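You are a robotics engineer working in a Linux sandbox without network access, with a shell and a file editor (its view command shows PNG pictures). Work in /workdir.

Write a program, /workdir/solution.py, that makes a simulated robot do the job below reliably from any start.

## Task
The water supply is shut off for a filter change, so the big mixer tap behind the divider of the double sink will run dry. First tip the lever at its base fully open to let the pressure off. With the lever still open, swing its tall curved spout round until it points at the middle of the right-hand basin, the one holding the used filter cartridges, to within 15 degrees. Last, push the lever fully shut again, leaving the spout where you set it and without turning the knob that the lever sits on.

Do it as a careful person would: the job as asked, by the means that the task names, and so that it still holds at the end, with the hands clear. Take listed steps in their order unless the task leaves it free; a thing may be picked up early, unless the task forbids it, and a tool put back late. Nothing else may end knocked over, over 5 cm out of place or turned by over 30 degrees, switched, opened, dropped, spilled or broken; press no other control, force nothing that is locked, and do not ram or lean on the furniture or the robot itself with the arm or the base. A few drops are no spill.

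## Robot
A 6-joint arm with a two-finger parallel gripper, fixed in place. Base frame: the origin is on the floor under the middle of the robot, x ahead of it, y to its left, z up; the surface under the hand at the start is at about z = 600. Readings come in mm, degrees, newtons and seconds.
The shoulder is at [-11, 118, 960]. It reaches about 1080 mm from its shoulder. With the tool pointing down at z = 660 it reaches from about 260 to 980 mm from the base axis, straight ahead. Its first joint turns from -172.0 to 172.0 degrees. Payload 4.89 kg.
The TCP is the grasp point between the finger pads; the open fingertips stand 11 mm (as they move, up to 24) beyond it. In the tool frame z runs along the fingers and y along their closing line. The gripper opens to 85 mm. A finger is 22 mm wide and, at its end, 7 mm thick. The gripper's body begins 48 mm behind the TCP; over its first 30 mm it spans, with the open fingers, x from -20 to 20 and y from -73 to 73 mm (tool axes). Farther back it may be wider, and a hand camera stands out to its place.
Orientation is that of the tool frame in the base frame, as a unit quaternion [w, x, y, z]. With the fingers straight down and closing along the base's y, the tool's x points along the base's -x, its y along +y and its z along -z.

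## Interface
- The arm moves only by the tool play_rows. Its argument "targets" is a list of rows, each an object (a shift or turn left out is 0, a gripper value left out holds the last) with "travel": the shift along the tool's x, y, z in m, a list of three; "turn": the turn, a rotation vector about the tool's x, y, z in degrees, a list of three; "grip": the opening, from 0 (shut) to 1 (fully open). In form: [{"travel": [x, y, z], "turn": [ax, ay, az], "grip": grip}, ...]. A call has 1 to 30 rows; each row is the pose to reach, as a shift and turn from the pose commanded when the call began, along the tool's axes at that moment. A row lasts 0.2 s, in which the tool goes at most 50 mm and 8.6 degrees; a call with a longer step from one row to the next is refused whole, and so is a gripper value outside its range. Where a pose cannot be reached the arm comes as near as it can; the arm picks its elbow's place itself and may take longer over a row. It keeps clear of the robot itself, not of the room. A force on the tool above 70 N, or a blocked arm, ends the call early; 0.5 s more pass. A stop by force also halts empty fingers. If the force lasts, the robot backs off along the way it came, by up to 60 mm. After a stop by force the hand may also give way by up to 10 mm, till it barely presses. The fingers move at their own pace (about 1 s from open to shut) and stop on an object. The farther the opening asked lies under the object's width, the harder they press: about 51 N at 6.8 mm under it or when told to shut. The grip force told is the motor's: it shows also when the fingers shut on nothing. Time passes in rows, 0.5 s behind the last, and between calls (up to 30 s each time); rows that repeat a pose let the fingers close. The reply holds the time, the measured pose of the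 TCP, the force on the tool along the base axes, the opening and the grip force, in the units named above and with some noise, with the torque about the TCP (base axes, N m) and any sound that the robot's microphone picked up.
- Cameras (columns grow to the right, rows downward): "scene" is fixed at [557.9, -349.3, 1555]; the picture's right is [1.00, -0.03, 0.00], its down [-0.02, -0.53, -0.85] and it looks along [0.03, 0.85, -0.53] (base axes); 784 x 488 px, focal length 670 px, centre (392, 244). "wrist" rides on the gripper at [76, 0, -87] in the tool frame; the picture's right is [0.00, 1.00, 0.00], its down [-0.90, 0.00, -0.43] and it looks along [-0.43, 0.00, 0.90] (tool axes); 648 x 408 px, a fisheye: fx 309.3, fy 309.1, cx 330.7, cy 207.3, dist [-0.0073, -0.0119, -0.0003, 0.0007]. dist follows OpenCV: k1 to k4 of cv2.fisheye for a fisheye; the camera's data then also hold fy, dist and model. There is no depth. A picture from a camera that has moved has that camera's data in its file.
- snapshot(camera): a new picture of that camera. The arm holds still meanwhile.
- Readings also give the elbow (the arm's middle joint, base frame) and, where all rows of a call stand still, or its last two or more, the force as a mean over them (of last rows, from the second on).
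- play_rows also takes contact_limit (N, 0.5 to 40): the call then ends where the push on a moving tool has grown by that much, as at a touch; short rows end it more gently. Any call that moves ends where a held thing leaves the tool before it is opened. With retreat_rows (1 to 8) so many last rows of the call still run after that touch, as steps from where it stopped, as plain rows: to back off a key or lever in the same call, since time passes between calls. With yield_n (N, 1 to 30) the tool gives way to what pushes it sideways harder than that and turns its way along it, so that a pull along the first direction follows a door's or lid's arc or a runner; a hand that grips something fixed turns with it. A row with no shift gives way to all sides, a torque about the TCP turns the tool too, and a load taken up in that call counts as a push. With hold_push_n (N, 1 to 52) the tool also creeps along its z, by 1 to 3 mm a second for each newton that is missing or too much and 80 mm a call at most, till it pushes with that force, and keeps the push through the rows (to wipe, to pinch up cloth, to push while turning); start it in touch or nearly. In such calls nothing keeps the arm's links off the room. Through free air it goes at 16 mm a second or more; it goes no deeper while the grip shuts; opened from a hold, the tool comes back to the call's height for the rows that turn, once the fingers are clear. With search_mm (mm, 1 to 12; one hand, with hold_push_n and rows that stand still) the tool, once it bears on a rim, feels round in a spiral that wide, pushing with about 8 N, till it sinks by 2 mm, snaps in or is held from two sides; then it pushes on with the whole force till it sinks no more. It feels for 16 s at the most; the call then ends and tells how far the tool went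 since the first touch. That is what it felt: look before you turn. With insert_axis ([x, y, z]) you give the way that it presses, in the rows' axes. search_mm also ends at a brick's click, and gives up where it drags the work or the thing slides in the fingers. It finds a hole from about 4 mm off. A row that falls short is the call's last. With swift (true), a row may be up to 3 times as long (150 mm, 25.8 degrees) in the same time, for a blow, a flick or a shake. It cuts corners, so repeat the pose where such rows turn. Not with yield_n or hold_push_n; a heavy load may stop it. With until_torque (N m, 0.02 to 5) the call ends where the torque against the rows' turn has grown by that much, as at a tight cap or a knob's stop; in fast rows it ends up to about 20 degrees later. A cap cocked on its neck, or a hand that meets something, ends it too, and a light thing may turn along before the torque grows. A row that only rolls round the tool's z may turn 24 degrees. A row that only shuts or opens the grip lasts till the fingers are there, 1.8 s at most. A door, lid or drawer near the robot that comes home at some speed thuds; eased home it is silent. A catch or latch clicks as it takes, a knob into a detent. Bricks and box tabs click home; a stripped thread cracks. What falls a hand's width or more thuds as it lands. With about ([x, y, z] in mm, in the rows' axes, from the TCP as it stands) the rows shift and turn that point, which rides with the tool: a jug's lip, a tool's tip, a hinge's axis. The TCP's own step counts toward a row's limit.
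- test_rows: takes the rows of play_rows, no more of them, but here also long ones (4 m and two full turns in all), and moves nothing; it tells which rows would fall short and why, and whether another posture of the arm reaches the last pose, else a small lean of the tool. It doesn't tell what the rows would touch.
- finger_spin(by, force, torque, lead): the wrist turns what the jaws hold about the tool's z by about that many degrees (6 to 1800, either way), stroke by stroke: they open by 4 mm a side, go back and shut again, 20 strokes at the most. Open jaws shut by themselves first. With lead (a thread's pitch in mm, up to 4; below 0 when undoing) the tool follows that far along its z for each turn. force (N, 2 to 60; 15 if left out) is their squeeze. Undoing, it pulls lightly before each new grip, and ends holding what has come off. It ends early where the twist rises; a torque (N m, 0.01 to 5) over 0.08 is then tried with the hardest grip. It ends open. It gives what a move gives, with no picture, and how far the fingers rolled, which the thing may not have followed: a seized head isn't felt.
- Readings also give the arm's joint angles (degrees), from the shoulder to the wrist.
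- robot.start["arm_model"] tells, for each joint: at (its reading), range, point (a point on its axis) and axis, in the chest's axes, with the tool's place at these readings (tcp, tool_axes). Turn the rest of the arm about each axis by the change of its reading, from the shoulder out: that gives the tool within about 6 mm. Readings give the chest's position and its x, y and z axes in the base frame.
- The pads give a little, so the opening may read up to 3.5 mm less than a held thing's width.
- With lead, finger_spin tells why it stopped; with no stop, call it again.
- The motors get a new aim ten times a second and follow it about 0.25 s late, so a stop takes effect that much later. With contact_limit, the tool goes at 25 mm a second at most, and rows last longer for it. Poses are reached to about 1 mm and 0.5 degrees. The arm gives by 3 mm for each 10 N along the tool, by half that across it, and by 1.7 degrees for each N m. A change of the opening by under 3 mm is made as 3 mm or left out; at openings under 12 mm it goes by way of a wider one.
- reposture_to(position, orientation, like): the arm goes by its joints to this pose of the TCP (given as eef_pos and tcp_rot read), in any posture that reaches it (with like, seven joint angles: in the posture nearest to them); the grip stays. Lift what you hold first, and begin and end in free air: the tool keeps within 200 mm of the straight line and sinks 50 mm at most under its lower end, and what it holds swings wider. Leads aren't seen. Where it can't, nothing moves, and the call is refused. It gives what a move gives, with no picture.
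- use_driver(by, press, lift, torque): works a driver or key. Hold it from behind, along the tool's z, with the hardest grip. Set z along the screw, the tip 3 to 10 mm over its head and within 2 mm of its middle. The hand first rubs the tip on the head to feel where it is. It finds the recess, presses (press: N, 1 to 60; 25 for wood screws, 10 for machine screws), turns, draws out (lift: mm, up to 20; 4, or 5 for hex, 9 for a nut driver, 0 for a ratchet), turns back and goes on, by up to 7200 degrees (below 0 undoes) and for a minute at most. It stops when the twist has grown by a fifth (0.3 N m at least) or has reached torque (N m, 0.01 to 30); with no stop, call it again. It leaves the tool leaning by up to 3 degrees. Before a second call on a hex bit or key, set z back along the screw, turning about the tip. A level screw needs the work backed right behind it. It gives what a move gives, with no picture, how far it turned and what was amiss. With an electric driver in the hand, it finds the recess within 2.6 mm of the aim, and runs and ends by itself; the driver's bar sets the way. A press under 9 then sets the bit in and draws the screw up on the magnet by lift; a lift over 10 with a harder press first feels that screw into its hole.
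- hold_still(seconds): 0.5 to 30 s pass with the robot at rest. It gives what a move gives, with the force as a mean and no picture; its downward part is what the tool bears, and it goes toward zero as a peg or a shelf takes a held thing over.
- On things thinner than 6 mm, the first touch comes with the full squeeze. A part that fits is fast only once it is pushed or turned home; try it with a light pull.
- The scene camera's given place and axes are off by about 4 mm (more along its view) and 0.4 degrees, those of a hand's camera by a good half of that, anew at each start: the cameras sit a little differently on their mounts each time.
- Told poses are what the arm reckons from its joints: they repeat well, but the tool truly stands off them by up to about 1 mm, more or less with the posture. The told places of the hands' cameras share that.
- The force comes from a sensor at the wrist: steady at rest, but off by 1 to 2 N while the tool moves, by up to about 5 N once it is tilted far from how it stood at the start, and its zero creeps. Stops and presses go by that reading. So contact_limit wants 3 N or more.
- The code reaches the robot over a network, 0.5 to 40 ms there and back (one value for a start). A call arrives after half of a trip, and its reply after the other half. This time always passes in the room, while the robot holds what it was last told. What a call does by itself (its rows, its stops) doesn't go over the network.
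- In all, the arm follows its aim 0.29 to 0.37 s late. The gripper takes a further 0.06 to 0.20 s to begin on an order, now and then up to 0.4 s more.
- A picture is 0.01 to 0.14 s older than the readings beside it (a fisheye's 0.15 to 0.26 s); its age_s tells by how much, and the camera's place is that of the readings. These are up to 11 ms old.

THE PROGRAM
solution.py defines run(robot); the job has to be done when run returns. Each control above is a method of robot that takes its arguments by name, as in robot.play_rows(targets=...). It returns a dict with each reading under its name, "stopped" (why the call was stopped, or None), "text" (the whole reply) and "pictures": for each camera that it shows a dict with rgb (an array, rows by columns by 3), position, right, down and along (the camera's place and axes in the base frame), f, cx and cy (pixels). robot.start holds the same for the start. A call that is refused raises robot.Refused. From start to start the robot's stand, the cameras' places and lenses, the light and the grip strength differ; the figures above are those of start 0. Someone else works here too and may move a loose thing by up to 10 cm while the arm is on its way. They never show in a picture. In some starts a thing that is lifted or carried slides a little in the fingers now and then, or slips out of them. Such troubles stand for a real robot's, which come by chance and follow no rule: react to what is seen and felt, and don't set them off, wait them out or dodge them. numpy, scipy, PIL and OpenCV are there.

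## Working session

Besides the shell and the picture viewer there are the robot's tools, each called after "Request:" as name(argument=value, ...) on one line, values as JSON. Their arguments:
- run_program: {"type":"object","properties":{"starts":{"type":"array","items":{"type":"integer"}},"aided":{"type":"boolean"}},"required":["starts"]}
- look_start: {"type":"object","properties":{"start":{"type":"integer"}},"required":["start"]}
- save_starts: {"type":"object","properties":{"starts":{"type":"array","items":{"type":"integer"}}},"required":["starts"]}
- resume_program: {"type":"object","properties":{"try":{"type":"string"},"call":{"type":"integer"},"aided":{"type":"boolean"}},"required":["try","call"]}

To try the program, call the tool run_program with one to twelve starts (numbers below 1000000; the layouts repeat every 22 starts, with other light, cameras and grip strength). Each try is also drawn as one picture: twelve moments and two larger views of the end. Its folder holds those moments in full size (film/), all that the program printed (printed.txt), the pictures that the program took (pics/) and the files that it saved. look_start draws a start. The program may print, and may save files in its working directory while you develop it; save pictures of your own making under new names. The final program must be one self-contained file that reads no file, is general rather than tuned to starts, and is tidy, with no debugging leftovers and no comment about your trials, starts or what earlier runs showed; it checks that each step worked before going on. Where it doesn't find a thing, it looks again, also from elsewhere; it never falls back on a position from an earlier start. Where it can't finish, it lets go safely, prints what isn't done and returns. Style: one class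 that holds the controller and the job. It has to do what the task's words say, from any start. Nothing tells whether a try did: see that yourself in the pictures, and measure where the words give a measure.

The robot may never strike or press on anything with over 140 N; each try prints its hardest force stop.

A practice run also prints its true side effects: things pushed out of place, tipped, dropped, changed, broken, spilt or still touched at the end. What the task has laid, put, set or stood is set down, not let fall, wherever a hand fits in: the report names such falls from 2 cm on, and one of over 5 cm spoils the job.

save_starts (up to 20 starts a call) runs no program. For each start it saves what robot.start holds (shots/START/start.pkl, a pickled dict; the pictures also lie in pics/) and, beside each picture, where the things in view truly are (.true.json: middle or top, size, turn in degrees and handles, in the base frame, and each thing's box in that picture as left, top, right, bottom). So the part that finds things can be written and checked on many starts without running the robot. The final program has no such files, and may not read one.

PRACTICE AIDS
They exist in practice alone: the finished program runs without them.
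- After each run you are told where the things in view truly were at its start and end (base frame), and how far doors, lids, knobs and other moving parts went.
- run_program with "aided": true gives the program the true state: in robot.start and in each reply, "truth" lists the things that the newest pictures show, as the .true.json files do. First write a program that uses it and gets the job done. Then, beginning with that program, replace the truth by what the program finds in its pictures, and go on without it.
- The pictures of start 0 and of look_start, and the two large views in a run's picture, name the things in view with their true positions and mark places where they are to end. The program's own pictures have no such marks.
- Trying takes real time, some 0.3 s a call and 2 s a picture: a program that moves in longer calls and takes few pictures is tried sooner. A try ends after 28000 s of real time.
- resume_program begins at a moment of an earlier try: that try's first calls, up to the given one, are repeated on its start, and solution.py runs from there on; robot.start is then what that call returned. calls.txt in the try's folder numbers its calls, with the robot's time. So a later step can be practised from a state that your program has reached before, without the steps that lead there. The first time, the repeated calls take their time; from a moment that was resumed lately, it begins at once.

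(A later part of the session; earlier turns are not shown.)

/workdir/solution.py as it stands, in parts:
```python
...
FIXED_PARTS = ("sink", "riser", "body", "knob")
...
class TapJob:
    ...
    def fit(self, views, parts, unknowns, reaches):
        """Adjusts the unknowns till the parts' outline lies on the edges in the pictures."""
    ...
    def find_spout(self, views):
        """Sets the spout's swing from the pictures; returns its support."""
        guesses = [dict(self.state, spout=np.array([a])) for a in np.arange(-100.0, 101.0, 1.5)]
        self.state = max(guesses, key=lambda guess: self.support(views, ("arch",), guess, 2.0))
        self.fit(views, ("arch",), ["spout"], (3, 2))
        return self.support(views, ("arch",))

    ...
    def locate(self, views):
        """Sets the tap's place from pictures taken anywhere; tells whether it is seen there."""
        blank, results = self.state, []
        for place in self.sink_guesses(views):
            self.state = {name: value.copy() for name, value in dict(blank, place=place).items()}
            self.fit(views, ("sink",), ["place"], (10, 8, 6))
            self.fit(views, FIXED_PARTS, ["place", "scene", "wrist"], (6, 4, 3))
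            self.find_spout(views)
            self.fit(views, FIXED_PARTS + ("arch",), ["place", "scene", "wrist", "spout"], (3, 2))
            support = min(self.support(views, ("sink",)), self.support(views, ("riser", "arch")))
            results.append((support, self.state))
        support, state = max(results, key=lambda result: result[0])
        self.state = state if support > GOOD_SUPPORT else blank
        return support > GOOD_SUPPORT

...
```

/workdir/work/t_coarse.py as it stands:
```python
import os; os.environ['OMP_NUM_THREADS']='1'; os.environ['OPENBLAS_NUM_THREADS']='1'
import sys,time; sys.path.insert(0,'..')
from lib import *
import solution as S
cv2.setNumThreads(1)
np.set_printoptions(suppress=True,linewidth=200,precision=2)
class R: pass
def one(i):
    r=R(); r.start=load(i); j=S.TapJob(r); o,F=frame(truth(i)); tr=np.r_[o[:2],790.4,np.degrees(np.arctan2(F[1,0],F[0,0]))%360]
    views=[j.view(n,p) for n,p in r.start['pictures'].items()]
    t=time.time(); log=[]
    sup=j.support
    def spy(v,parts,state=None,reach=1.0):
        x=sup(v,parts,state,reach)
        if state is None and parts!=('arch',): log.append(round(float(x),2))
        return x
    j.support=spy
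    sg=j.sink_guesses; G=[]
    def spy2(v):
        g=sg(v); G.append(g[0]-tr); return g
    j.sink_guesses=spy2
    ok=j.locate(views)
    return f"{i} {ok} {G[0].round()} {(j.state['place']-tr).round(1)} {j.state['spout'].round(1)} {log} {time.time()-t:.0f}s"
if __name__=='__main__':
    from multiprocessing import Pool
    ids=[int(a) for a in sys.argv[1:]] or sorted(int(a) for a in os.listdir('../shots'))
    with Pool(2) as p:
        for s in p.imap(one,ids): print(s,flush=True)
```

View /workdir/work/ov.png

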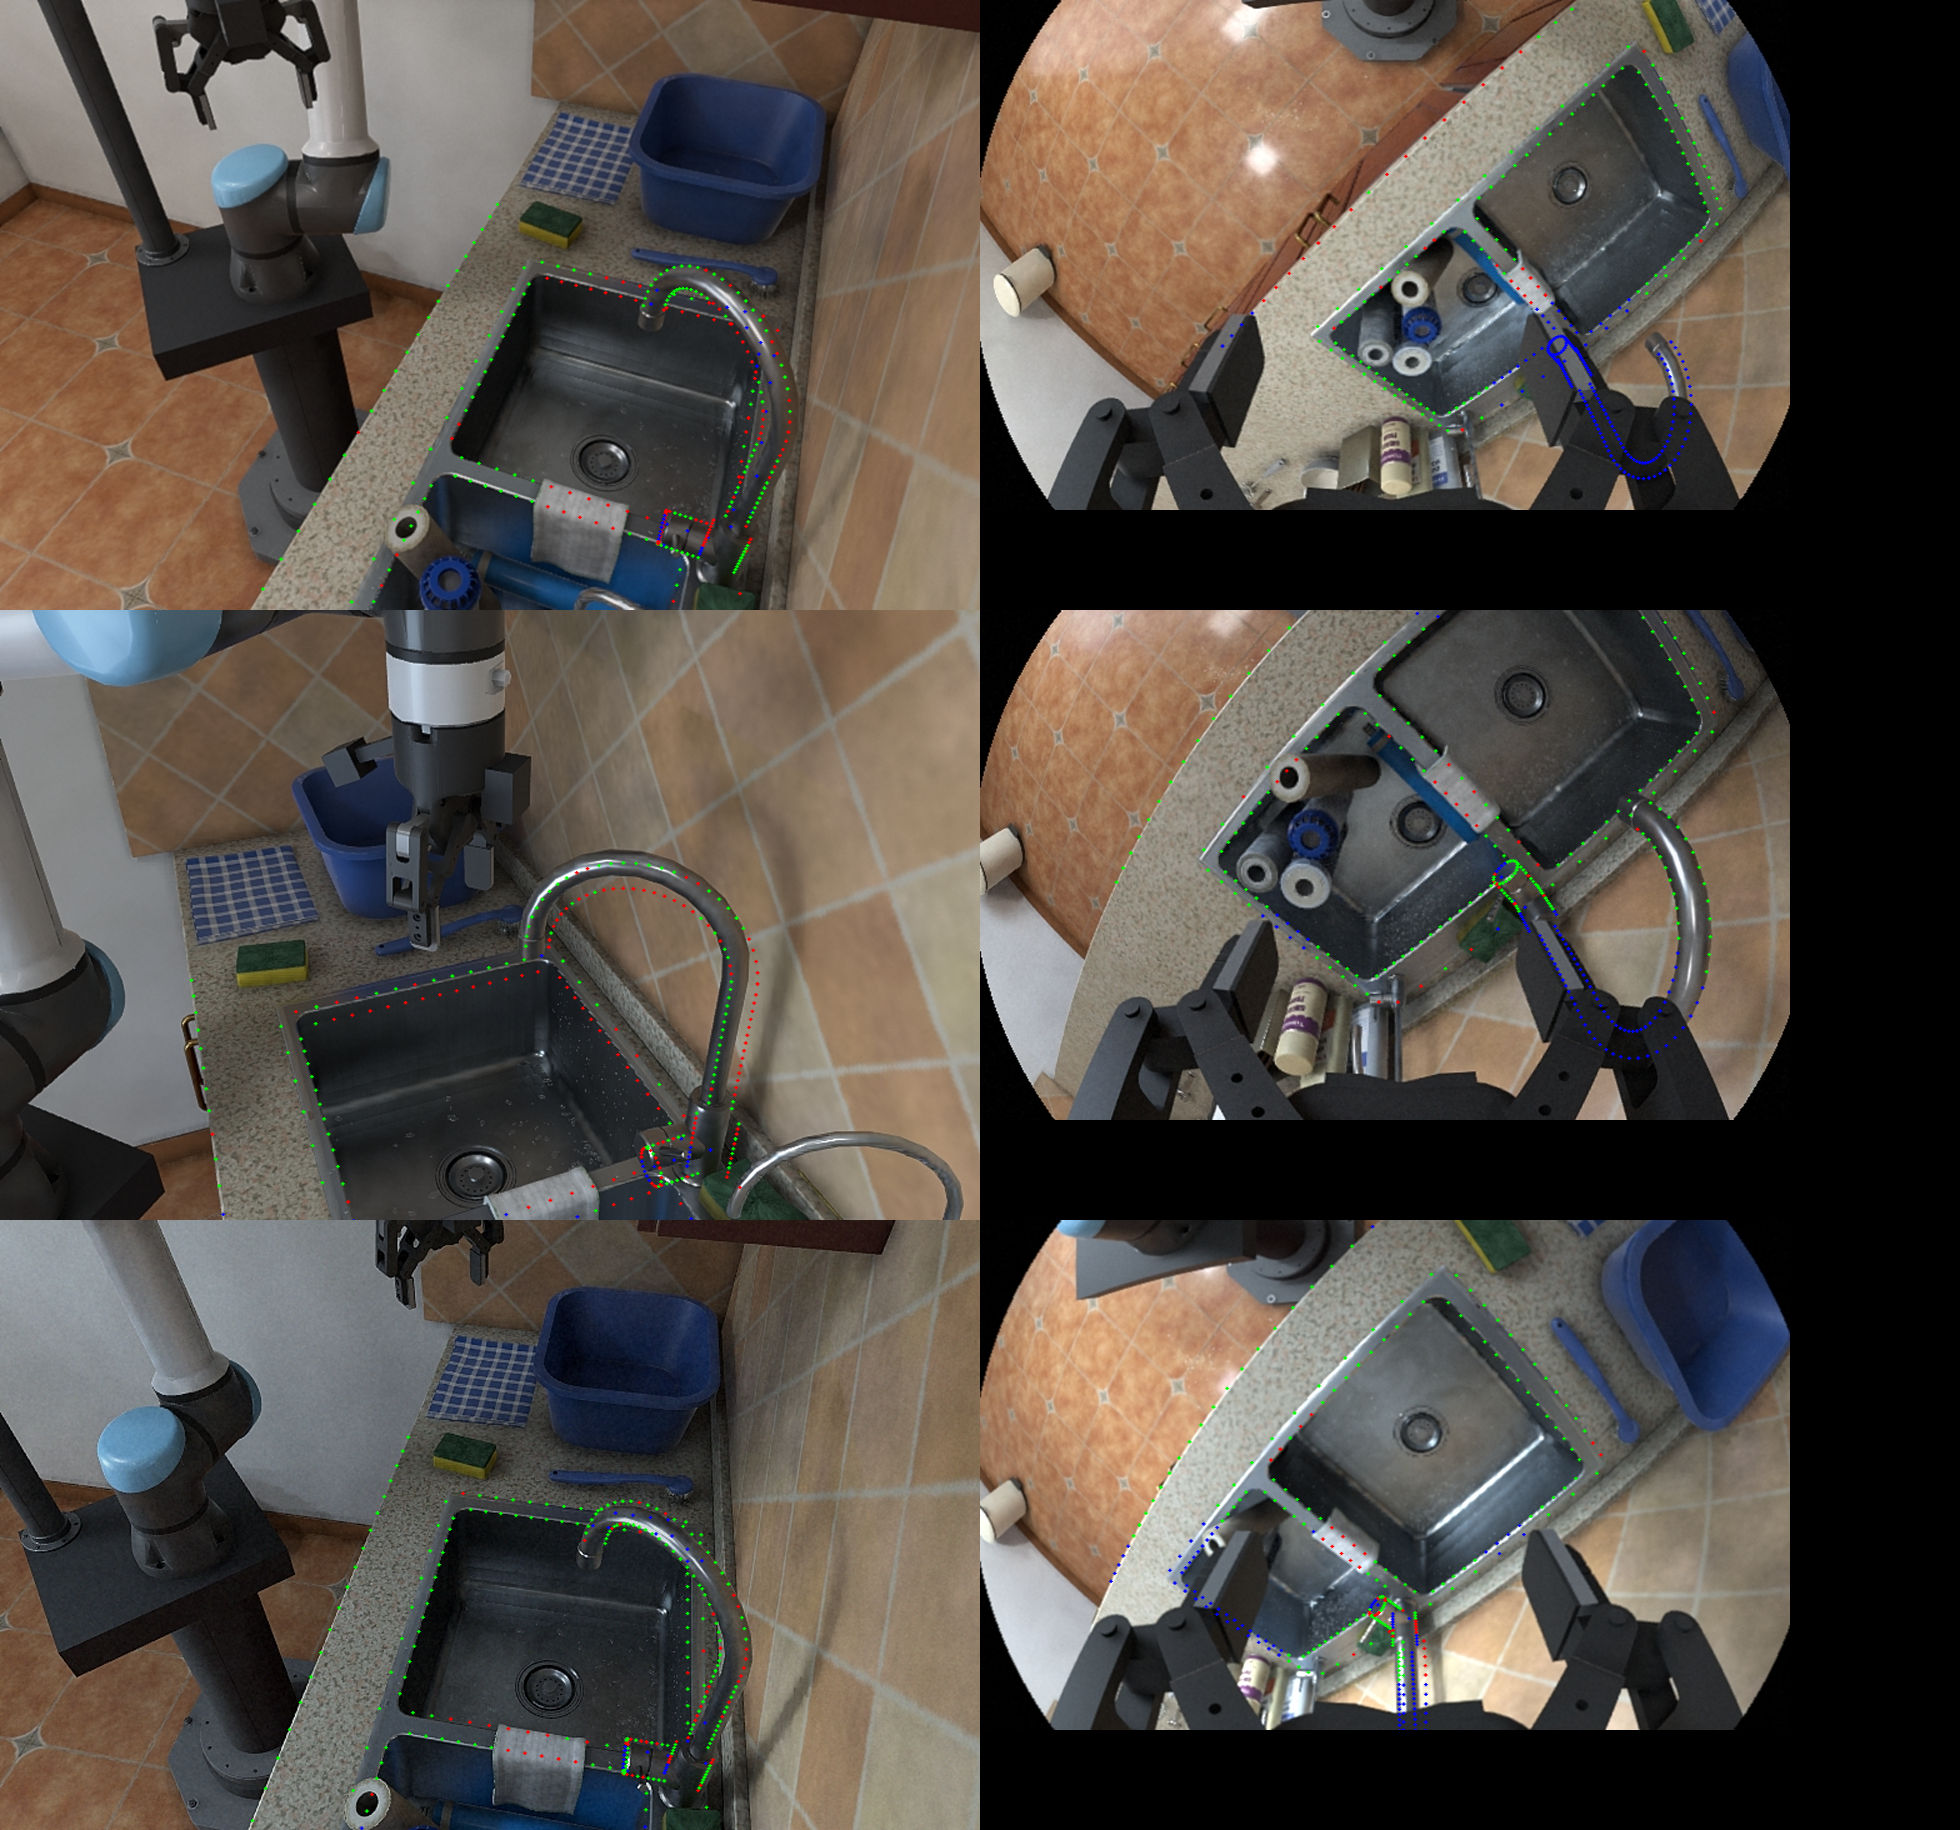

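```bash
cd /workdir/work; python3 - <<'E'
s=open('../solution.py').read()
s=s.replace('''            self.fit(views, ("sink",), ["place"], (10, 8, 6))
            self.fit(views, FIXED_PARTS, ["place", "scene", "wrist"], (6, 4, 3))
            self.find_spout(views)
            self.fit(views, FIXED_PARTS + ("arch",), ["place", "scene", "wrist", "spout"], (3, 2))
            support = min(self.support(views, ("sink",)), self.support(views, ("riser", "arch")))
            results.append((support, self.state))
''','''            unknowns = ["place", "scene", "wrist"]
            self.fit(views, ("sink",), unknowns, (14, 12, 10, 8, 6, 4))
            self.find_spout(views)
            self.fit(views, FIXED_PARTS + ("arch",), unknowns + ["spout"], (6, 4, 3, 2))
            support = (self.support(views, ("sink",)) + self.support(views, ("riser", "arch"))) / 2
            results.append((support, self.state))
''')
open('../solution.py','w').write(s)
E
python3 t_coarse.py
```

```text
0 True [-10.   1.  -0.   1.] [-2.4 -2.  -1.1 -0.2] [-40.] [0.63, 0.68, 0.4, 0.2, 0.46, 0.37] 5s
1 True [-3. -7. -0. -1.] [-0.9 -0.7  1.9 -0. ] [-42.2] [0.58, 0.66, 0.39, 0.3, 0.42, 0.39] 4s
2 True [ 2.  2. -0.  1.] [-3.2  0.7  2.5  0.2] [-41.9] [0.61, 0.71, 0.34, 0.22, 0.43, 0.3] 4s
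3 True [-10.   1.  -0.   1.] [-3.9 -1.5  2.2  0.2] [-42.2] [0.6, 0.56, 0.33, 0.26, 0.32, 0.37] 4s
4 True [-3.  2. -0.  1.] [1.1 0.5 2.6 0.2] [-42.3] [0.59, 0.67, 0.41, 0.22, 0.44, 0.37] 4s
5 True [-6.  2. -0. -1.] [-1.1  0.3 -2.4 -0.1] [-42.4] [0.62, 0.7, 0.37, 0.25, 0.42, 0.32] 4s
6 True [-2.  1. -0.  1.] [-2.2  1.6  0.7  0.1] [-41.8] [0.59, 0.62, 0.35, 0.26, 0.34, 0.27] 4s
7 True [-3.  1. -0.  1.] [-1.5 -0.7  4.4 -0.2] [-42.2] [0.62, 0.72, 0.44, 0.25, 0.33, 0.3] 4s
8 True [ 2.  2. -0.  1.] [ 0.9 -1.6  1.7  0.1] [-42.] [0.6, 0.69, 0.37, 0.3, 0.34, 0.26] 4s
9 True [-2.  2. -0.  1.] [ 1.6 -1.9  1.3 -0.3] [-42.2] [0.52, 0.7, 0.35, 0.27, 0.34, 0.34] 4s
10 True [-3. -6. -0. -1.] [-3.8 -2.4  0.6 -0.1] [-40.9] [0.62, 0.65, 0.35, 0.18, 0.41, 0.31] 4s
11 True [-6.  2. -0.  1.] [-3.5  0.5  1.7  0.1] [-41.6] [0.56, 0.7, 0.31, 0.29, 0.35, 0.19] 4s
12 True [ -2.   1. -20.  -1.] [-1.4 -0.7 -2.9 -0. ] [-41.9] [0.59, 0.7, 0.37, 0.24, 0.32, 0.45] 4s
13 True [-3.  1. -0.  1.] [-0.3 -1.7 -0.9 -0.3] [-42.8] [0.66, 0.61, 0.39, 0.26, 0.41, 0.27] 5s
14 True [-6.  2. -0. -1.] [ 3.7  2.6 -0.4  0.2] [-41.9] [0.62, 0.65, 0.33, 0.28, 0.31, 0.41] 4s
15 False [  5.   1. -20.   1.] [-731.  -367.  -790.4 -225. ] [0.] [0.56, 0.41, 0.38, 0.35, 0.52, 0.31] 4s
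16 True [-14.   2.  -0.  -1.] [-1.5  2.3 -1.5  0.1] [-42.5] [0.62, 0.6, 0.35, 0.31, 0.4, 0.25] 4s
17 True [-3.  2. -0.  1.] [-7.3  0.7  0.2  0.2] [-41.] [0.64, 0.66, 0.37, 0.21, 0.39, 0.28] 4s
18 True [ 2. 10. -0.  1.] [-3.1  0.  -1.1 -0.1] [-42.4] [0.56, 0.67, 0.35, 0.2, 0.33, 0.27] 5s
19 True [-3. -7. -0.  1.] [-1.3 -3.2  3.6 -0.1] [-41.8] [0.63, 0.72, 0.33, 0.27, 0.36, 0.26] 4s
20 True [-6.  2. -0.  1.] [-3.3 -2.1  1.4 -0.1] [-42.3] [0.62, 0.72, 0.34, 0.33, 0.38, 0.23] 5s
21 True [-6.  2. -0. -1.] [ 3.   1.7 -2.4  0.1] [-42.3] [0.62, 0.69, 0.39, 0.26, 0.38, 0.31] 5s
22 True [-10.   1. -20.  -1.] [-1.4  0.1 -5.7  0. ] [-42.3] [0.6, 0.66, 0.45, 0.27, 0.37, 0.3] 5s
23 True [-11.   1.  -0.   1.] [-2.1 -2.2 -1.   0. ] [-43.1] [0.59, 0.58, 0.39, 0.19, 0.33, 0.21] 5s
24 True [ 2.  2. -0.  1.] [-0.5 -0.1  0.8  0.1] [-42.3] [0.64, 0.72, 0.39, 0.24, 0.39, 0.36] 4s
25 True [-2.  1. -0.  1.] [-2.9 -3.3 -0.3  0. ] [-42.5] [0.62, 0.67, 0.4, 0.36, 0.41, 0.36] 4s
```

Request:
save_starts(starts=[26,27,28,29,30,31,32,33,34,35,36,37,38,39,40,41,42,43,44,45])

```text
shots/26: start.pkl, pics/000_scene.true.json, pics/000_wrist.true.json
shots/27: start.pkl, pics/000_scene.true.json, pics/000_wrist.true.json
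shots/28: start.pkl, pics/000_scene.true.json, pics/000_wrist.true.json
shots/29: start.pkl, pics/000_scene.true.json, pics/000_wrist.true.json
shots/30: start.pkl, pics/000_scene.true.json, pics/000_wrist.true.json
shots/31: start.pkl, pics/000_scene.true.json, pics/000_wrist.true.json
shots/32: start.pkl, pics/000_scene.true.json, pics/000_wrist.true.json
shots/33: start.pkl, pics/000_scene.true.json, pics/000_wrist.true.json
shots/34: start.pkl, pics/000_scene.true.json, pics/000_wrist.true.json
shots/35: start.pkl, pics/000_scene.true.json, pics/000_wrist.true.json
shots/36: start.pkl, pics/000_scene.true.json, pics/000_wrist.true.json
shots/37: start.pkl, pics/000_scene.true.json, pics/000_wrist.true.json
shots/38: start.pkl, pics/000_scene.true.json, pics/000_wrist.true.json
shots/39: start.pkl, pics/000_scene.true.json, pics/000_wrist.true.json
shots/40: start.pkl, pics/000_scene.true.json, pics/000_wrist.true.json
shots/41: start.pkl, pics/000_scene.true.json, pics/000_wrist.true.json
shots/42: start.pkl, pics/000_scene.true.json, pics/000_wrist.true.json
shots/43: start.pkl, pics/000_scene.true.json, pics/000_wrist.true.json
shots/44: start.pkl, pics/000_scene.true.json, pics/000_wrist.true.json
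shots/45: start.pkl, pics/000_scene.true.json, pics/000_wrist.true.json
```

Request:
save_starts(starts=[46,47,48,49,50,51,52,53,54,55,56,57,58,59,60,61,62,63,64,65])

```text
shots/46: start.pkl, pics/000_scene.true.json, pics/000_wrist.true.json
shots/47: start.pkl, pics/000_scene.true.json, pics/000_wrist.true.json
shots/48: start.pkl, pics/000_scene.true.json, pics/000_wrist.true.json
shots/49: start.pkl, pics/000_scene.true.json, pics/000_wrist.true.json
shots/50: start.pkl, pics/000_scene.true.json, pics/000_wrist.true.json
shots/51: start.pkl, pics/000_scene.true.json, pics/000_wrist.true.json
shots/52: start.pkl, pics/000_scene.true.json, pics/000_wrist.true.json
shots/53: start.pkl, pics/000_scene.true.json, pics/000_wrist.true.json
shots/54: start.pkl, pics/000_scene.true.json, pics/000_wrist.true.json
shots/55: start.pkl, pics/000_scene.true.json, pics/000_wrist.true.json
shots/56: start.pkl, pics/000_scene.true.json, pics/000_wrist.true.json
shots/57: start.pkl, pics/000_scene.true.json, pics/000_wrist.true.json
shots/58: start.pkl, pics/000_scene.true.json, pics/000_wrist.true.json
shots/59: start.pkl, pics/000_scene.true.json, pics/000_wrist.true.json
shots/60: start.pkl, pics/000_scene.true.json, pics/000_wrist.true.json
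shots/61: start.pkl, pics/000_scene.true.json, pics/000_wrist.true.json
shots/62: start.pkl, pics/000_scene.true.json, pics/000_wrist.true.json
shots/63: start.pkl, pics/000_scene.true.json, pics/000_wrist.true.json
shots/64: start.pkl, pics/000_scene.true.json, pics/000_wrist.true.json
shots/65: start.pkl, pics/000_scene.true.json, pics/000_wrist.true.json
```

```bash
cd /workdir; cat solution.py
```

```text
"""Opens the mixer tap's lever, swings its spout over the right-hand basin, shuts the lever.

The tap and the sink are found by fitting their outline to the edges in the pictures.
Lever and spout are pinched and turned about their own axes, and each step is checked
by feel and by sight.

Lengths are in mm, angles in degrees, forces in N. The tap's frame has its origin where
the spout's axis meets the sink's rim, x towards the sink's front, y to the right, z up.
A pose is a pair (position, rotation matrix).
"""
import cv2
import numpy as np
from scipy import fft
from scipy.spatial.transform import Rotation

X, Y, Z = np.eye(3)

# The shape of the tap, in its own frame.
TUBE_RADIUS = 11.7
ARCH_RADIUS = 102.5
ARCH_CENTRE_Z = 270.6
BODY_RADIUS = 21.7
KNOB_RADIUS = 20.5
KNOB_FACE = np.array([72.5, -2.8, 55.6])
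LEVER_PIVOT = np.array([59.7, -2.8, 55.6])
LEVER_RADIUS = 4.0
LEVER_TRAVEL = 28.0

# The shape of the sink: back, front, left and right edge of each rectangle.
LEFT_BASIN = np.array([-12.0, 376.4, -432.8, -42.2])
RIGHT_BASIN = np.array([38.4, 373.1, -12.1, 311.5])
SINK_RIM = np.array([-34.5, 397.5, -469.4, 331.4])
COUNTER_FRONT = 505.7

# What is expected of each fitted quantity, and within how much.
PRIORS = {
    "basin": (RIGHT_BASIN, np.full(4, 10.0)),
    "wrist": (np.zeros(6), np.array([2.5, 2.5, 3.0, 0.25, 0.25, 0.25])),
    "scene": (np.zeros(6), np.array([4.0, 4.0, 6.0, 0.4, 0.4, 0.4])),
}
FIXED_PARTS = ("sink", "riser", "body", "knob")
ALL_PARTS = FIXED_PARTS + ("arch", "lever")
EDGE_CONTRAST = 0.06    # step in log brightness that counts as half an edge
CHANCE_SUPPORT = 0.3    # the support that an outline gets from mere clutter
GOOD_SUPPORT = 0.5      # the support from which an outline counts as seen

# The hand.
CAMERA_AT = np.array([76.0, 0.0, -87.0])
CAMERA_TILT = 25.4
FULL_GAP = 85.0
LEVER_HOLD = 56.0       # where the lever is pinched, from its pivot
SPOUT_HOLD = 50.0       # where the spout is pinched, in degrees past the arch's top
STOP_PUSH = 10.0        # growth of the force that tells a stop
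MOST_PUSH = 58.0

ATTEMPTS = 3
LEVER_TOLERANCE = 4.0
SPOUT_TOLERANCE = 5.0
KNOB_TOLERANCE = 4.0


def unit(vector):
    return vector / np.linalg.norm(vector, axis=-1, keepdims=True)


def rotation(axis, angle):
    return Rotation.from_rotvec(np.asarray(axis) * angle, degrees=True).as_matrix()


def rotation_between(a, b):
    """The rotation vector, along the axes of a, that turns a into b."""
    return Rotation.from_matrix(a.T @ b).as_rotvec(degrees=True)


def direction(azimuth, lean=90.0):
    """The unit vector that leans from z by lean towards the azimuth."""
    return rotation(Z, azimuth) @ rotation(Y, lean) @ Z


def turned(pose, pivot, axis, angle):
    turn = rotation(axis, angle)
    return pivot + turn @ (pose[0] - pivot), turn @ pose[1]


def backed_off(pose, distance):
    return pose[0] - distance * pose[1][:, 2], pose[1]


def segment(start, end, count):
    """Points and tangents along a straight line."""
    points = np.linspace(start, end, count)
    return points, np.tile(unit(points[-1] - points[0]), (count, 1))


def arc(centre, first, second, radius, angles):
    """Points and tangents along a circle that runs from the first axis to the second."""
    angles = np.radians(angles)[:, None]
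    cos, sin = np.cos(angles), np.sin(angles)
    return centre + radius * (cos * first + sin * second), cos * second - sin * first


def sink_edges(right_basin, count):
    """Points and tangents of the sink's edges; the brighter side is to the tangent's right."""
    edges = [segment([COUNTER_FRONT, 500, 0], [COUNTER_FRONT, -600, 0], 2 * count)]
    for back, front, left, right in (LEFT_BASIN, right_basin, SINK_RIM):
        corners = np.array([[back, left, 0], [front, left, 0], [front, right, 0], [back, right, 0]])
        for start, end in zip(corners, np.roll(corners, -1, axis=0)):
            rounding = 25 * unit(end - start)
            edges.append(segment(start + rounding, end - rounding, count))
    return tuple(np.vstack(column) for column in zip(*edges))


def project(picture, points):
    """Pixels of points given along the camera's axes, and whether they are in view."""
    x, y, depth = np.moveaxis(points, -1, 0)
    off_axis = np.hypot(x, y) + 1e-9
    angle = np.arctan2(off_axis, depth)
    if picture.get("model") == "fisheye":
        radius = angle * np.polyval([*picture["dist"][::-1], 1.0], angle ** 2)
    else:
        radius = np.tan(np.minimum(angle, 1.2))
    column = picture["cx"] + picture["f"] * radius * x / off_axis
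    row = picture["cy"] + picture.get("fy", picture["f"]) * radius * y / off_axis
    height, width = picture["rgb"].shape[:2]
    in_view = (angle < 1.0) & (column > 5) & (column < width - 6) & (row > 5) & (row < height - 6)
    return np.stack([column, row], axis=-1), in_view


def behind_hand(view, points):
    """Whether the open hand hides points, given in the base frame, from its own camera."""
    if view["camera"] != "wrist":
        return np.zeros(points.shape[:-1], bool)
    rays = (points - view["pose"][0]) @ view["tool_axes"]
    at_fingers = CAMERA_AT + rays * CAMERA_AT[0] / np.maximum(-rays[..., :1], 1e-6)
    side, ahead = np.abs(at_fingers[..., 1]), at_fingers[..., 2]
    return (ahead < -35) | ((ahead < 34) & (side > 28) & (side < 105))


def behind_balls(eye, points, centres, radii):
    """Whether any of the balls lies between the eye and each point."""
    distances = np.linalg.norm(points - eye, axis=1, keepdims=True)
    nearest = unit(points - eye) @ (centres - eye).T
    miss = ((centres - eye) ** 2).sum(axis=1) - nearest ** 2
    return ((miss < radii ** 2) & (nearest > 0) & (nearest + 0.7 * radii < distances)).any(axis=1)


class TapJob:
    """The arm's controller and the job at the tap."""

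    def __init__(self, robot):
        self.robot = robot
        self.reading = robot.start
        self.command = self.measured_pose()
        self.at_work = False
        self.to_do = ["open the lever", "swing the spout", "shut the lever", "check the result"]
        self.state = {name: mean.copy() for name, (mean, _) in PRIORS.items()}
        self.state.update(place=np.zeros(4), spout=np.zeros(1), lever=np.zeros(1), knob=np.zeros(1))

    # ------------------------------------------------------------------ the job

    def run(self):
        try:
            self.find_tap()
            self.survey()
            knob_at_start = self.angle("knob")
            self.set_lever(LEVER_TRAVEL)
            self.to_do.pop(0)
            self.aim_spout()
            self.to_do.pop(0)
            self.set_lever(0.0)
            self.to_do.pop(0)
            self.check_result(knob_at_start)
        except (RuntimeError, self.robot.Refused) as trouble:
            self.let_go_safely()
            print(f"Stopped: {trouble}. Not done: {', '.join(self.to_do)}.")

    def find_tap(self):
        """Finds the tap roughly, looking round with the hand if the first pictures don't do."""
        views = [self.view(name, picture) for name, picture in self.reading["pictures"].items()]
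        position, axes = self.command
        drawn_in = position * [0.85, 0.85, 1.0]
        for swivel in (0, 50, -50, None):
            if self.locate(views):
                return
            if swivel is not None:
                self.move((drawn_in, rotation(Z, swivel) @ axes), gap=FULL_GAP)
                views = [self.snapshot("scene"), self.snapshot("wrist")]
        raise RuntimeError("the tap was not found")

    def survey(self):
        """Measures the tap, the basin and the hand camera's mounting from several sides."""
        self.leave_tap()
        views = [self.look([420, -20, 480], [150, -20, 90]), self.look_from_front()]
        self.fit(views, FIXED_PARTS, ["place"], (8, 5, 3))
        self.find_spout(views)
        views += self.look_at_lever()
        unknowns = ["place", "basin", "wrist", "spout"]
        self.fit(views, FIXED_PARTS + ("arch",), unknowns, (5, 4, 3))
        self.find_lever(views[1:], np.arange(0, 181, 3))
        self.fit(views, ALL_PARTS, unknowns + ["lever", "knob"], (2.5, 2, 2))
        if min(self.support(views, (part,)) for part in ("riser", "arch", "lever")) < GOOD_SUPPORT:
            self.see_spout()
            self.see_lever(np.arange(0, 181, 3))

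    def set_lever(self, goal):
        """Tips the lever to its stop at the goal, without turning the knob."""
        for _ in range(ATTEMPTS):
            pivot, hinge, point, pinch = self.lever_pinch()
            at_stop = False
            if self.take_hold(pinch, 2 * LEVER_RADIUS):
                at_stop = self.turn_to_stop(pivot, hinge, point, goal - self.angle("lever"))
            self.leave_tap()
            self.see_lever(self.angle("knob") + np.arange(-12, 13, 2))
            if at_stop and abs(self.angle("lever") - goal) < LEVER_TOLERANCE:
                self.state["lever"][0] = goal
                return
        raise RuntimeError("the lever did not come to its stop")

    def aim_spout(self):
        """Swings the spout till it points at the middle of the right-hand basin."""
        self.see_spout()
        for _ in range(ATTEMPTS):
            pivot, point, pinch = self.spout_pinch()
            if self.take_hold(pinch, 2 * TUBE_RADIUS):
                self.turn_by(pivot, Z, point, self.spout_error())
            self.leave_tap()
            self.see_spout()
            if abs(self.spout_error()) < SPOUT_TOLERANCE:
                break
        else:
            raise RuntimeError("the spout does not point at the basin")
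        self.see_lever(self.angle("knob") + np.arange(-12, 13, 2))
        if self.angle("lever") < LEVER_TRAVEL - 2 * LEVER_TOLERANCE:
            raise RuntimeError("the lever did not stay open")

    def check_result(self, knob_at_start):
        self.see_spout()
        knob_turn = self.angle("knob") - knob_at_start
        if abs(self.spout_error()) > 2 * SPOUT_TOLERANCE:
            raise RuntimeError("the spout did not stay where it was set")
        if abs(knob_turn) > KNOB_TOLERANCE:
            raise RuntimeError(f"the knob has turned by {knob_turn:.0f} degrees")
        print(f"Done: the lever was opened and shut again, the spout is {self.spout_error():.1f} "
              f"degrees off the basin's middle, and the knob has turned by {knob_turn:.1f}.")

    def spout_error(self):
        """The swing that is left till the spout points at the basin's middle."""
        back, front, left, right = self.state["basin"]
        return np.degrees(np.arctan2(left + right, back + front)) - self.angle("spout")

    # ------------------------------------------------------------------ holding and turning

    def beside_spout(self, by):
        """The azimuth that lies so many degrees from the spout, on its roomier side."""
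        return self.angle("spout") - np.copysign(by, self.angle("spout"))

    def lever_pinch(self):
        """Pivot, hinge axis, point to hold and hand pose for the lever, in the base frame.

        The hand leans away from the spout, and its pads face the way that the lever tips.
        """
        origin, axes = self.tap_pose(self.state)
        hinge, along = self.lever_axes(self.state)
        back = rotation(hinge, self.angle("lever")) @ direction(self.beside_spout(60), 28)
        point = LEVER_PIVOT + LEVER_HOLD * along
        pinch = self.pinch_pose(point + 10 * back, back, along, -Y)
        return origin + axes @ LEVER_PIVOT, axes @ hinge, origin + axes @ point, pinch

    def spout_pinch(self):
        """Pivot, point to hold and hand pose for the spout, in the base frame."""
        origin, axes = self.tap_pose(self.state)
        outward, back = direction(self.angle("spout")), direction(self.angle("spout"), SPOUT_HOLD)
        point = ARCH_RADIUS * (outward + back) + ARCH_CENTRE_Z * Z
        along = direction(self.angle("spout"), SPOUT_HOLD + 90)
        return origin, origin + axes @ point, self.pinch_pose(point, back, along, outward)

    def pinch_pose(self, position, back, along, camera_side):
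        """The hand's pose, coming from back, for a rod that runs along; from the tap's frame."""
        closing = unit(np.cross(back, along))
        if np.cross(back, closing) @ camera_side < 0:
            closing = -closing
        return self.in_base(position, np.stack([np.cross(back, closing), closing, -back], axis=1))

    def take_hold(self, pinch, width):
        """Closes the fingers on a rod of that width; tells whether they have it."""
        self.move(backed_off(pinch, 140), gap=width + 32)
        self.at_work = True
        if not (self.try_move(backed_off(pinch, 55), step=25)
                and self.try_move(pinch, step=8, contact_limit=5)):
            return False
        self.rest_force = self.settled_force()
        self.set_gap(0)
        return width - 4 < self.reading["finger_gap"] < width + 6

    def turner(self, pivot, axis, point, sense):
        """A function that turns the holding hand about the axis, to an angle from here.

        It returns how far the held point has truly come, and how hard it resists.
        """
        start, (position, axes) = self.command, self.measured_pose()
        in_hand = axes.T @ (point - position)
        first_way = unit(np.cross(sense * axis, point - pivot))

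        def turn(angles):
            stopped = self.play([turned(start, pivot, sense * axis, angle) for angle in angles])
            if stopped:
                raise RuntimeError(f"the turn was stopped ({stopped})")
            position, axes = self.measured_pose()
            way = unit(np.cross(sense * axis, position + axes @ in_hand - pivot))
            come = np.degrees(np.arctan2(np.cross(first_way, way) @ axis * sense, first_way @ way))
            return come, (self.rest_force - self.reading["wrist_force"]) @ way

        return turn

    def turn_to_stop(self, pivot, axis, point, expected):
        """Turns the held part till it is felt at its stop; tells whether that is as expected."""
        turn = self.turner(pivot, axis, point, np.sign(expected))
        expected = abs(expected)
        asked, come, push, sliding_push = 0.0, 0.0, 0.0, 0.0
        while push < MOST_PUSH and come < expected + 2 * LEVER_TOLERANCE:
            near_stop = come > expected - LEVER_TOLERANCE
            if not near_stop:
                sliding_push = max(sliding_push, push)
            elif push > sliding_push + STOP_PUSH:
                break
            steps = asked + np.array([1.0] if near_stop or push > MOST_PUSH / 2 else [1.5, 3.0])
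            asked = steps[-1]
            come, push = turn(steps)
        turn(np.linspace(asked, come + 1.0, 5)[1:])
        return abs(come - expected) < 2 * LEVER_TOLERANCE

    def turn_by(self, pivot, axis, point, wanted):
        """Turns the held part by the wanted angle, unless it resists too much."""
        turn = self.turner(pivot, axis, point, np.sign(wanted))
        wanted = abs(wanted)
        asked, come, push = 0.0, 0.0, 0.0
< truncated lines 338-385 >
...try_move(self, pose, gap=None, step=40, **options):
        """Moves the free hand straight to the pose; tells whether it got there."""
        for _ in range(4):
            position, axes = self.command
            shift, turn = pose[0] - position, rotation_between(axes, pose[1])
            count = int(max(np.linalg.norm(shift) / step, np.linalg.norm(turn) / 7)) + 1
            shares = np.arange(1, count + 1)[:29] / count
            poses = [(position + share * shift, axes @ rotation(turn, share)) for share in shares]
            stopped = self.play(poses + poses[-1:], gap, **options)
            position, axes = self.command = self.measured_pose()
            if stopped:
                return False
            if (np.linalg.norm(pose[0] - position) < 2
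                    and np.linalg.norm(rotation_between(axes, pose[1])) < 1.2):
                return True
        return False

    def move(self, pose, **options):
        if not self.try_move(pose, **options):
            raise RuntimeError(f"the arm fell short ({self.reading['stopped'] or 'out of reach'})")

    def set_gap(self, gap):
        self.play([self.command], gap)
        self.play([self.command] * 2)

    def settled_force(self):
        self.play([self.command] * 3)
        return np.array(self.reading["wrist_force"])

    # ------------------------------------------------------------------ looking

    def view(self, camera, picture):
        """A picture with its camera's pose and its brightness and colour, on a log scale."""
        axes = np.stack([picture["right"], picture["down"], picture["along"]], axis=1)
        logs = np.log(cv2.GaussianBlur(np.float32(picture["rgb"]), (0, 0), 0.7) + 12)
        brightness = logs.mean(axis=2, keepdims=True)
        return {"camera": camera, "picture": picture, "tool_axes": self.measured_pose()[1],
                "pose": (np.array(picture["position"]), Rotation.from_matrix(axes).as_matrix()),
                "shades": np.dstack([brightness, 2 * (logs - brightness)])}

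    def snapshot(self, camera):
        return self.view(camera, self.robot.snapshot(camera=camera)["pictures"][camera])

    def look(self, eye, target):
        """A picture by the hand's camera from eye to target, both in the tap's frame."""
        along = unit(np.subtract(target, eye))
        right = unit(np.cross(Z, along))
        axes = np.stack([np.cross(right, along), right, along], axis=1) @ rotation(Y, CAMERA_TILT)
        self.move(self.in_base(eye - axes @ CAMERA_AT, axes), gap=FULL_GAP)
        self.settled_force()
        return self.snapshot("wrist")

    def look_from_front(self, side=-20, height=290):
        return self.look([400, side, height], [60, 0, 150])

    def look_at_lever(self, height=175):
        """Two low, close pictures, which show the lever against the wall."""
        return [self.look(300 * direction(self.beside_spout(by)) + height * Z, [50, 10, 90])
                for by in (33, 60)]

    def see_spout(self):
        """Measures the spout's swing, from further places if it is not seen clearly."""
        views = []
        for side, height in ((-20, 290), (-120, 400), (30, 400)):
            views.append(self.look_from_front(side, height))
            if self.find_spout(views) > GOOD_SUPPORT:
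                return
        raise RuntimeError("the spout is not seen")

    def see_lever(self, knob_angles):
        """Measures the lever's tip and the knob's turn, from further places if need be."""
        views = []
        for height in (175, 150, 205):
            views += self.look_at_lever(height)
            if self.find_lever(views, knob_angles) > GOOD_SUPPORT:
                return
        raise RuntimeError("the lever is not seen")

    # ------------------------------------------------------------------ the model

    def angle(self, name):
        return float(self.state[name][0])

    @staticmethod
    def tap_pose(state):
        return state["place"][:3], rotation(Z, state["place"][3])

    @staticmethod
    def lever_axes(state):
        """The axis about which the lever tips open, and the way that the lever points."""
        shut = rotation(X, state["knob"][0]) @ Y
        hinge = np.cross(shut, X)
        return hinge, rotation(hinge, state["lever"][0]) @ shut

    def tubes(self, state, part):
        """A part as a list of (centres, tangents, radius); a radius of 0 is a sharp edge."""
        if part == "sink":
            return [(*sink_edges(state["basin"], 14), 0.0)]
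        if part == "riser":
            return [(*segment(122 * Z, ARCH_CENTRE_Z * Z, 16), TUBE_RADIUS)]
        if part == "body":
            return [(*segment(22 * Z, 104 * Z, 12), BODY_RADIUS)]
        if part == "knob":
            return [(*segment(KNOB_FACE - 48 * X, KNOB_FACE - 4 * X, 8), KNOB_RADIUS),
                    (*arc(KNOB_FACE, Y, Z, KNOB_RADIUS, np.arange(0, 360, 15)), 0.0)]
        if part == "arch":
            outward = direction(state["spout"][0])
            centre = ARCH_RADIUS * outward + ARCH_CENTRE_Z * Z
            return [(*arc(centre, -outward, Z, ARCH_RADIUS, np.arange(6, 181, 6)), TUBE_RADIUS)]
        along = self.lever_axes(state)[1]
        return [(*segment(LEVER_PIVOT + 26 * along, LEVER_PIVOT + 68 * along, 14), LEVER_RADIUS)]

    def camera_pose(self, view, state):
        """The camera's pose in the tap's frame, corrected for its mounting."""
        origin, tap_axes = self.tap_pose(state)
        (position, axes), mounting = view["pose"], state[view["camera"]]
        return (tap_axes.T @ (position + axes @ mounting[:3] - origin),
                tap_axes.T @ axes @ rotation(mounting[3:], 1.0))

    def outline(self, eye, state, parts):
        """Points, tangents and weights of the parts' outline as seen from the eye."""
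        pieces = []
        for part in parts:
            for centres, tangents, radius in self.tubes(state, part):
                weights = np.full(len(centres), 0.5 if part == "sink" else 1.0)
                if radius == 0:
                    pieces.append((centres, tangents, weights))
                    continue
                to_eye = np.cross(tangents, np.cross(eye - centres, tangents))
                sine = np.minimum(radius / np.linalg.norm(to_eye, axis=1, keepdims=True), 0.9)
                aside = np.sqrt(1 - sine ** 2) * np.cross(tangents, unit(to_eye))
                for side in (aside, -aside):
                    pieces.append((centres + radius * (side + sine * unit(to_eye)), tangents, weights))
        return [np.concatenate(column) for column in zip(*pieces)]

    def outline_pixels(self, view, state, parts):
        eye, axes = self.camera_pose(view, state)
        return project(view["picture"], (self.outline(eye, state, parts)[0] - eye) @ axes)[0]

    def edges(self, view, state, parts, reach):
        """The edges in the picture that lie within reach (pixels) across the parts' outline.

        Returns, for each point of the outline, whether it can be seen, the edge's pixel
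        and normal, its strength from 0 to 1, and the point's weight.
        """
        eye, axes = self.camera_pose(view, state)
        points, tangents, weights = self.outline(eye, state, parts)
        pixels, visible = project(view["picture"], (points - eye) @ axes)
        along = unit(project(view["picture"], (points + tangents - eye) @ axes)[0] - pixels + 1e-9)
        normals = along[:, ::-1] * [1, -1]

        solids = [tube for part in {"riser", "body", "knob", *parts} - {"sink"}
                  for tube in self.tubes(state, part) if tube[2] > 0]
        radii = np.concatenate([np.full(len(centres), 0.95 * r) for centres, _, r in solids])
        origin, tap_axes = self.tap_pose(state)
        visible &= ~behind_balls(eye, points, np.vstack([tube[0] for tube in solids]), radii)
        visible &= ~behind_hand(view, origin + points @ tap_axes.T)

        offsets = np.arange(-reach - 0.75, reach + 0.76, 0.25)
        across = pixels[:, None] + offsets[:, None] * normals[:, None]
        profile = np.mean([cv2.remap(view["shades"], np.float32(across + slide * along[:, None]),
                                     None, cv2.INTER_CUBIC) for slide in range(-2, 3)], axis=0)
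        steps = np.linalg.norm(profile[:, 4:] - profile[:, :-4], axis=2)
        peaks = steps[:, 1:-1] * ((steps[:, 1:-1] >= steps[:, :-2]) & (steps[:, 1:-1] > steps[:, 2:]))
        strengths, offsets = peaks / (peaks + EDGE_CONTRAST), offsets[3:-3]
        best = np.argmax(strengths * np.exp(-1.4 * (offsets / reach) ** 2), axis=1)
        strengths = strengths[np.arange(len(best)), best]
        return visible, pixels + offsets[best, None] * normals, normals, strengths, weights

    def support(self, views, parts, state=None, reach=1.0):
        """How well the pictures bear out the parts' outline, from 0 to 1."""
        found = [self.edges(view, state or self.state, parts, reach) for view in views]
        seen = np.concatenate([strengths[visible] for visible, _, _, strengths, _ in found])
        doubt = 0.1 * sum(len(visible) for visible, *_ in found)
        return (seen.sum() + doubt * CHANCE_SUPPORT) / (len(seen) + doubt)

    def fit(self, views, parts, unknowns, reaches):
        """Adjusts the unknowns till the parts' outline lies on the edges in the pictures."""
        slots = [(name, i) for name in unknowns for i in range(len(self.state[name]))]
        for reach in reaches:
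            found = [self.edges(view, self.state, parts, reach) for view in views]
            trust = np.concatenate([visible * (strengths > 0.33) * strengths * weights
                                    for visible, _, _, strengths, weights in found])

            def misses():
                return trust * np.concatenate([
                    ((self.outline_pixels(view, self.state, parts) - pixels) * normals).sum(axis=1)
                    for view, (_, pixels, normals, _, _) in zip(views, found)])

            first, slopes = misses(), []
            for name, i in slots:
                self.state[name][i] += 0.01
                slopes.append((misses() - first) / 0.01)
                self.state[name][i] -= 0.01
            slopes = np.array(slopes)
            stiffness = np.array([PRIORS[name][1][i] ** -2 if name in PRIORS else 0.01
                                  for name, i in slots])
            strain = np.array([self.state[name][i] - PRIORS[name][0][i] if name in PRIORS else 0.0
                               for name, i in slots])
            change = np.zeros(len(slots))
            for _ in range(5):
                weighted = slopes / (1 + ((first + change @ slopes) / (0.2 * reach)) ** 2)
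                change = -np.linalg.solve(weighted @ slopes.T + np.diag(stiffness),
                                          weighted @ first + stiffness * strain)
            for (name, i), by in zip(slots, change):
                self.state[name][i] += by

    def find_spout(self, views):
        """Sets the spout's swing from the pictures; returns its support."""
        guesses = [dict(self.state, spout=np.array([a])) for a in np.arange(-100.0, 101.0, 1.5)]
        self.state = max(guesses, key=lambda guess: self.support(views, ("arch",), guess, 2.0))
        self.fit(views, ("arch",), ["spout"], (3, 2))
        return self.support(views, ("arch",))

    def find_lever(self, views, knob_angles):
        """Sets the lever's tip and the knob's turn from the pictures; returns their support."""
        guesses = [dict(self.state, lever=np.array([tip]), knob=np.array([float(knob)]))
                   for tip in np.arange(-2.0, LEVER_TRAVEL + 3, 2.0) for knob in knob_angles]
        self.state = max(guesses, key=lambda guess: self.support(views, ("lever",), guess, 1.5))
        self.fit(views, ("lever",), ["lever", "knob"], (2, 1.5))
        return self.support(views, ("lever",))

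    def locate(self, views):
        """Sets the tap's place from pictures taken anywhere; tells whether it is seen there."""
        blank, results = self.state, []
        for place in self.sink_guesses(views):
            self.state = {name: value.copy() for name, value in dict(blank, place=place).items()}
            unknowns = ["place", "scene", "wrist"]
            self.fit(views, ("sink",), unknowns, (14, 12, 10, 8, 6, 4))
            self.find_spout(views)
            self.fit(views, FIXED_PARTS + ("arch",), unknowns + ["spout"], (6, 4, 3, 2))
            support = (self.support(views, ("sink",)) + self.support(views, ("riser", "arch"))) / 2
            results.append((support, self.state))
        support, state = max(results, key=lambda result: result[0])
        self.state = state if support > GOOD_SUPPORT else blank
        return support > GOOD_SUPPORT

    def sink_guesses(self, views, count=3, cell=8.0, size=360):
        """The likeliest places (x, y, z, yaw) of the sink, by matching its plan to top views."""
        coordinates = (np.arange(size) - size // 2) * cell
        within_reach = np.hypot(*np.meshgrid(coordinates, coordinates)) < 1100
        heights = np.arange(650.0, 951.0, 20.0)
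        spectra = fft.fft2([sum(self.top_view_slopes(view, coordinates, height) for view in views)
                            for height in heights])
        points, tangents = sink_edges(RIGHT_BASIN, 50)
        found = []
        for yaw in np.arange(0.0, 360.0, 2.0):
            turn = rotation(Z, yaw)
            cells, bright = np.int32(np.round(points @ turn.T / cell)), np.cross(tangents, Z) @ turn.T
            plan = np.zeros((size, size), np.complex64)
            np.add.at(plan, (cells[:, 1], cells[:, 0]), bright[:, 0] + 1j * bright[:, 1])
            scores = fft.ifft2(spectra * fft.fft2(plan).conj()).real * within_reach
            level, row, column = np.unravel_index(scores.argmax(), scores.shape)
            found.append((scores.max(), [coordinates[column], coordinates[row], heights[level], yaw]))
        guesses = []
        for _, place in sorted(found, reverse=True):
            if all(np.cos(np.radians(place[3] - other[3])) < 0.99 for other in guesses):
                guesses.append(np.array(place))
        return guesses[:count]

    @staticmethod
    def top_view_slopes(view, coordinates, height):
        """The brightness gradient, as x + iy, of the picture cast onto a level plane."""
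        x, y = np.meshgrid(coordinates, coordinates)
        points = np.dstack([x, y, np.full_like(x, height)])
        pixels, visible = project(view["picture"], (points - view["pose"][0]) @ view["pose"][1])
        visible = cv2.erode(np.uint8(visible & ~behind_hand(view, points)), np.ones((3, 3)))
        brightness = cv2.GaussianBlur(view["shades"][..., 0], (0, 0), 1.2)
        top_view = cv2.remap(brightness, np.float32(pixels), None, cv2.INTER_LINEAR)
        down, right = np.gradient(cv2.GaussianBlur(top_view, (0, 0), 0.7))
        slopes = right + 1j * down
        return np.complex64(visible * slopes / (np.abs(slopes) + EDGE_CONTRAST))


def run(robot):
    TapJob(robot).run()
```

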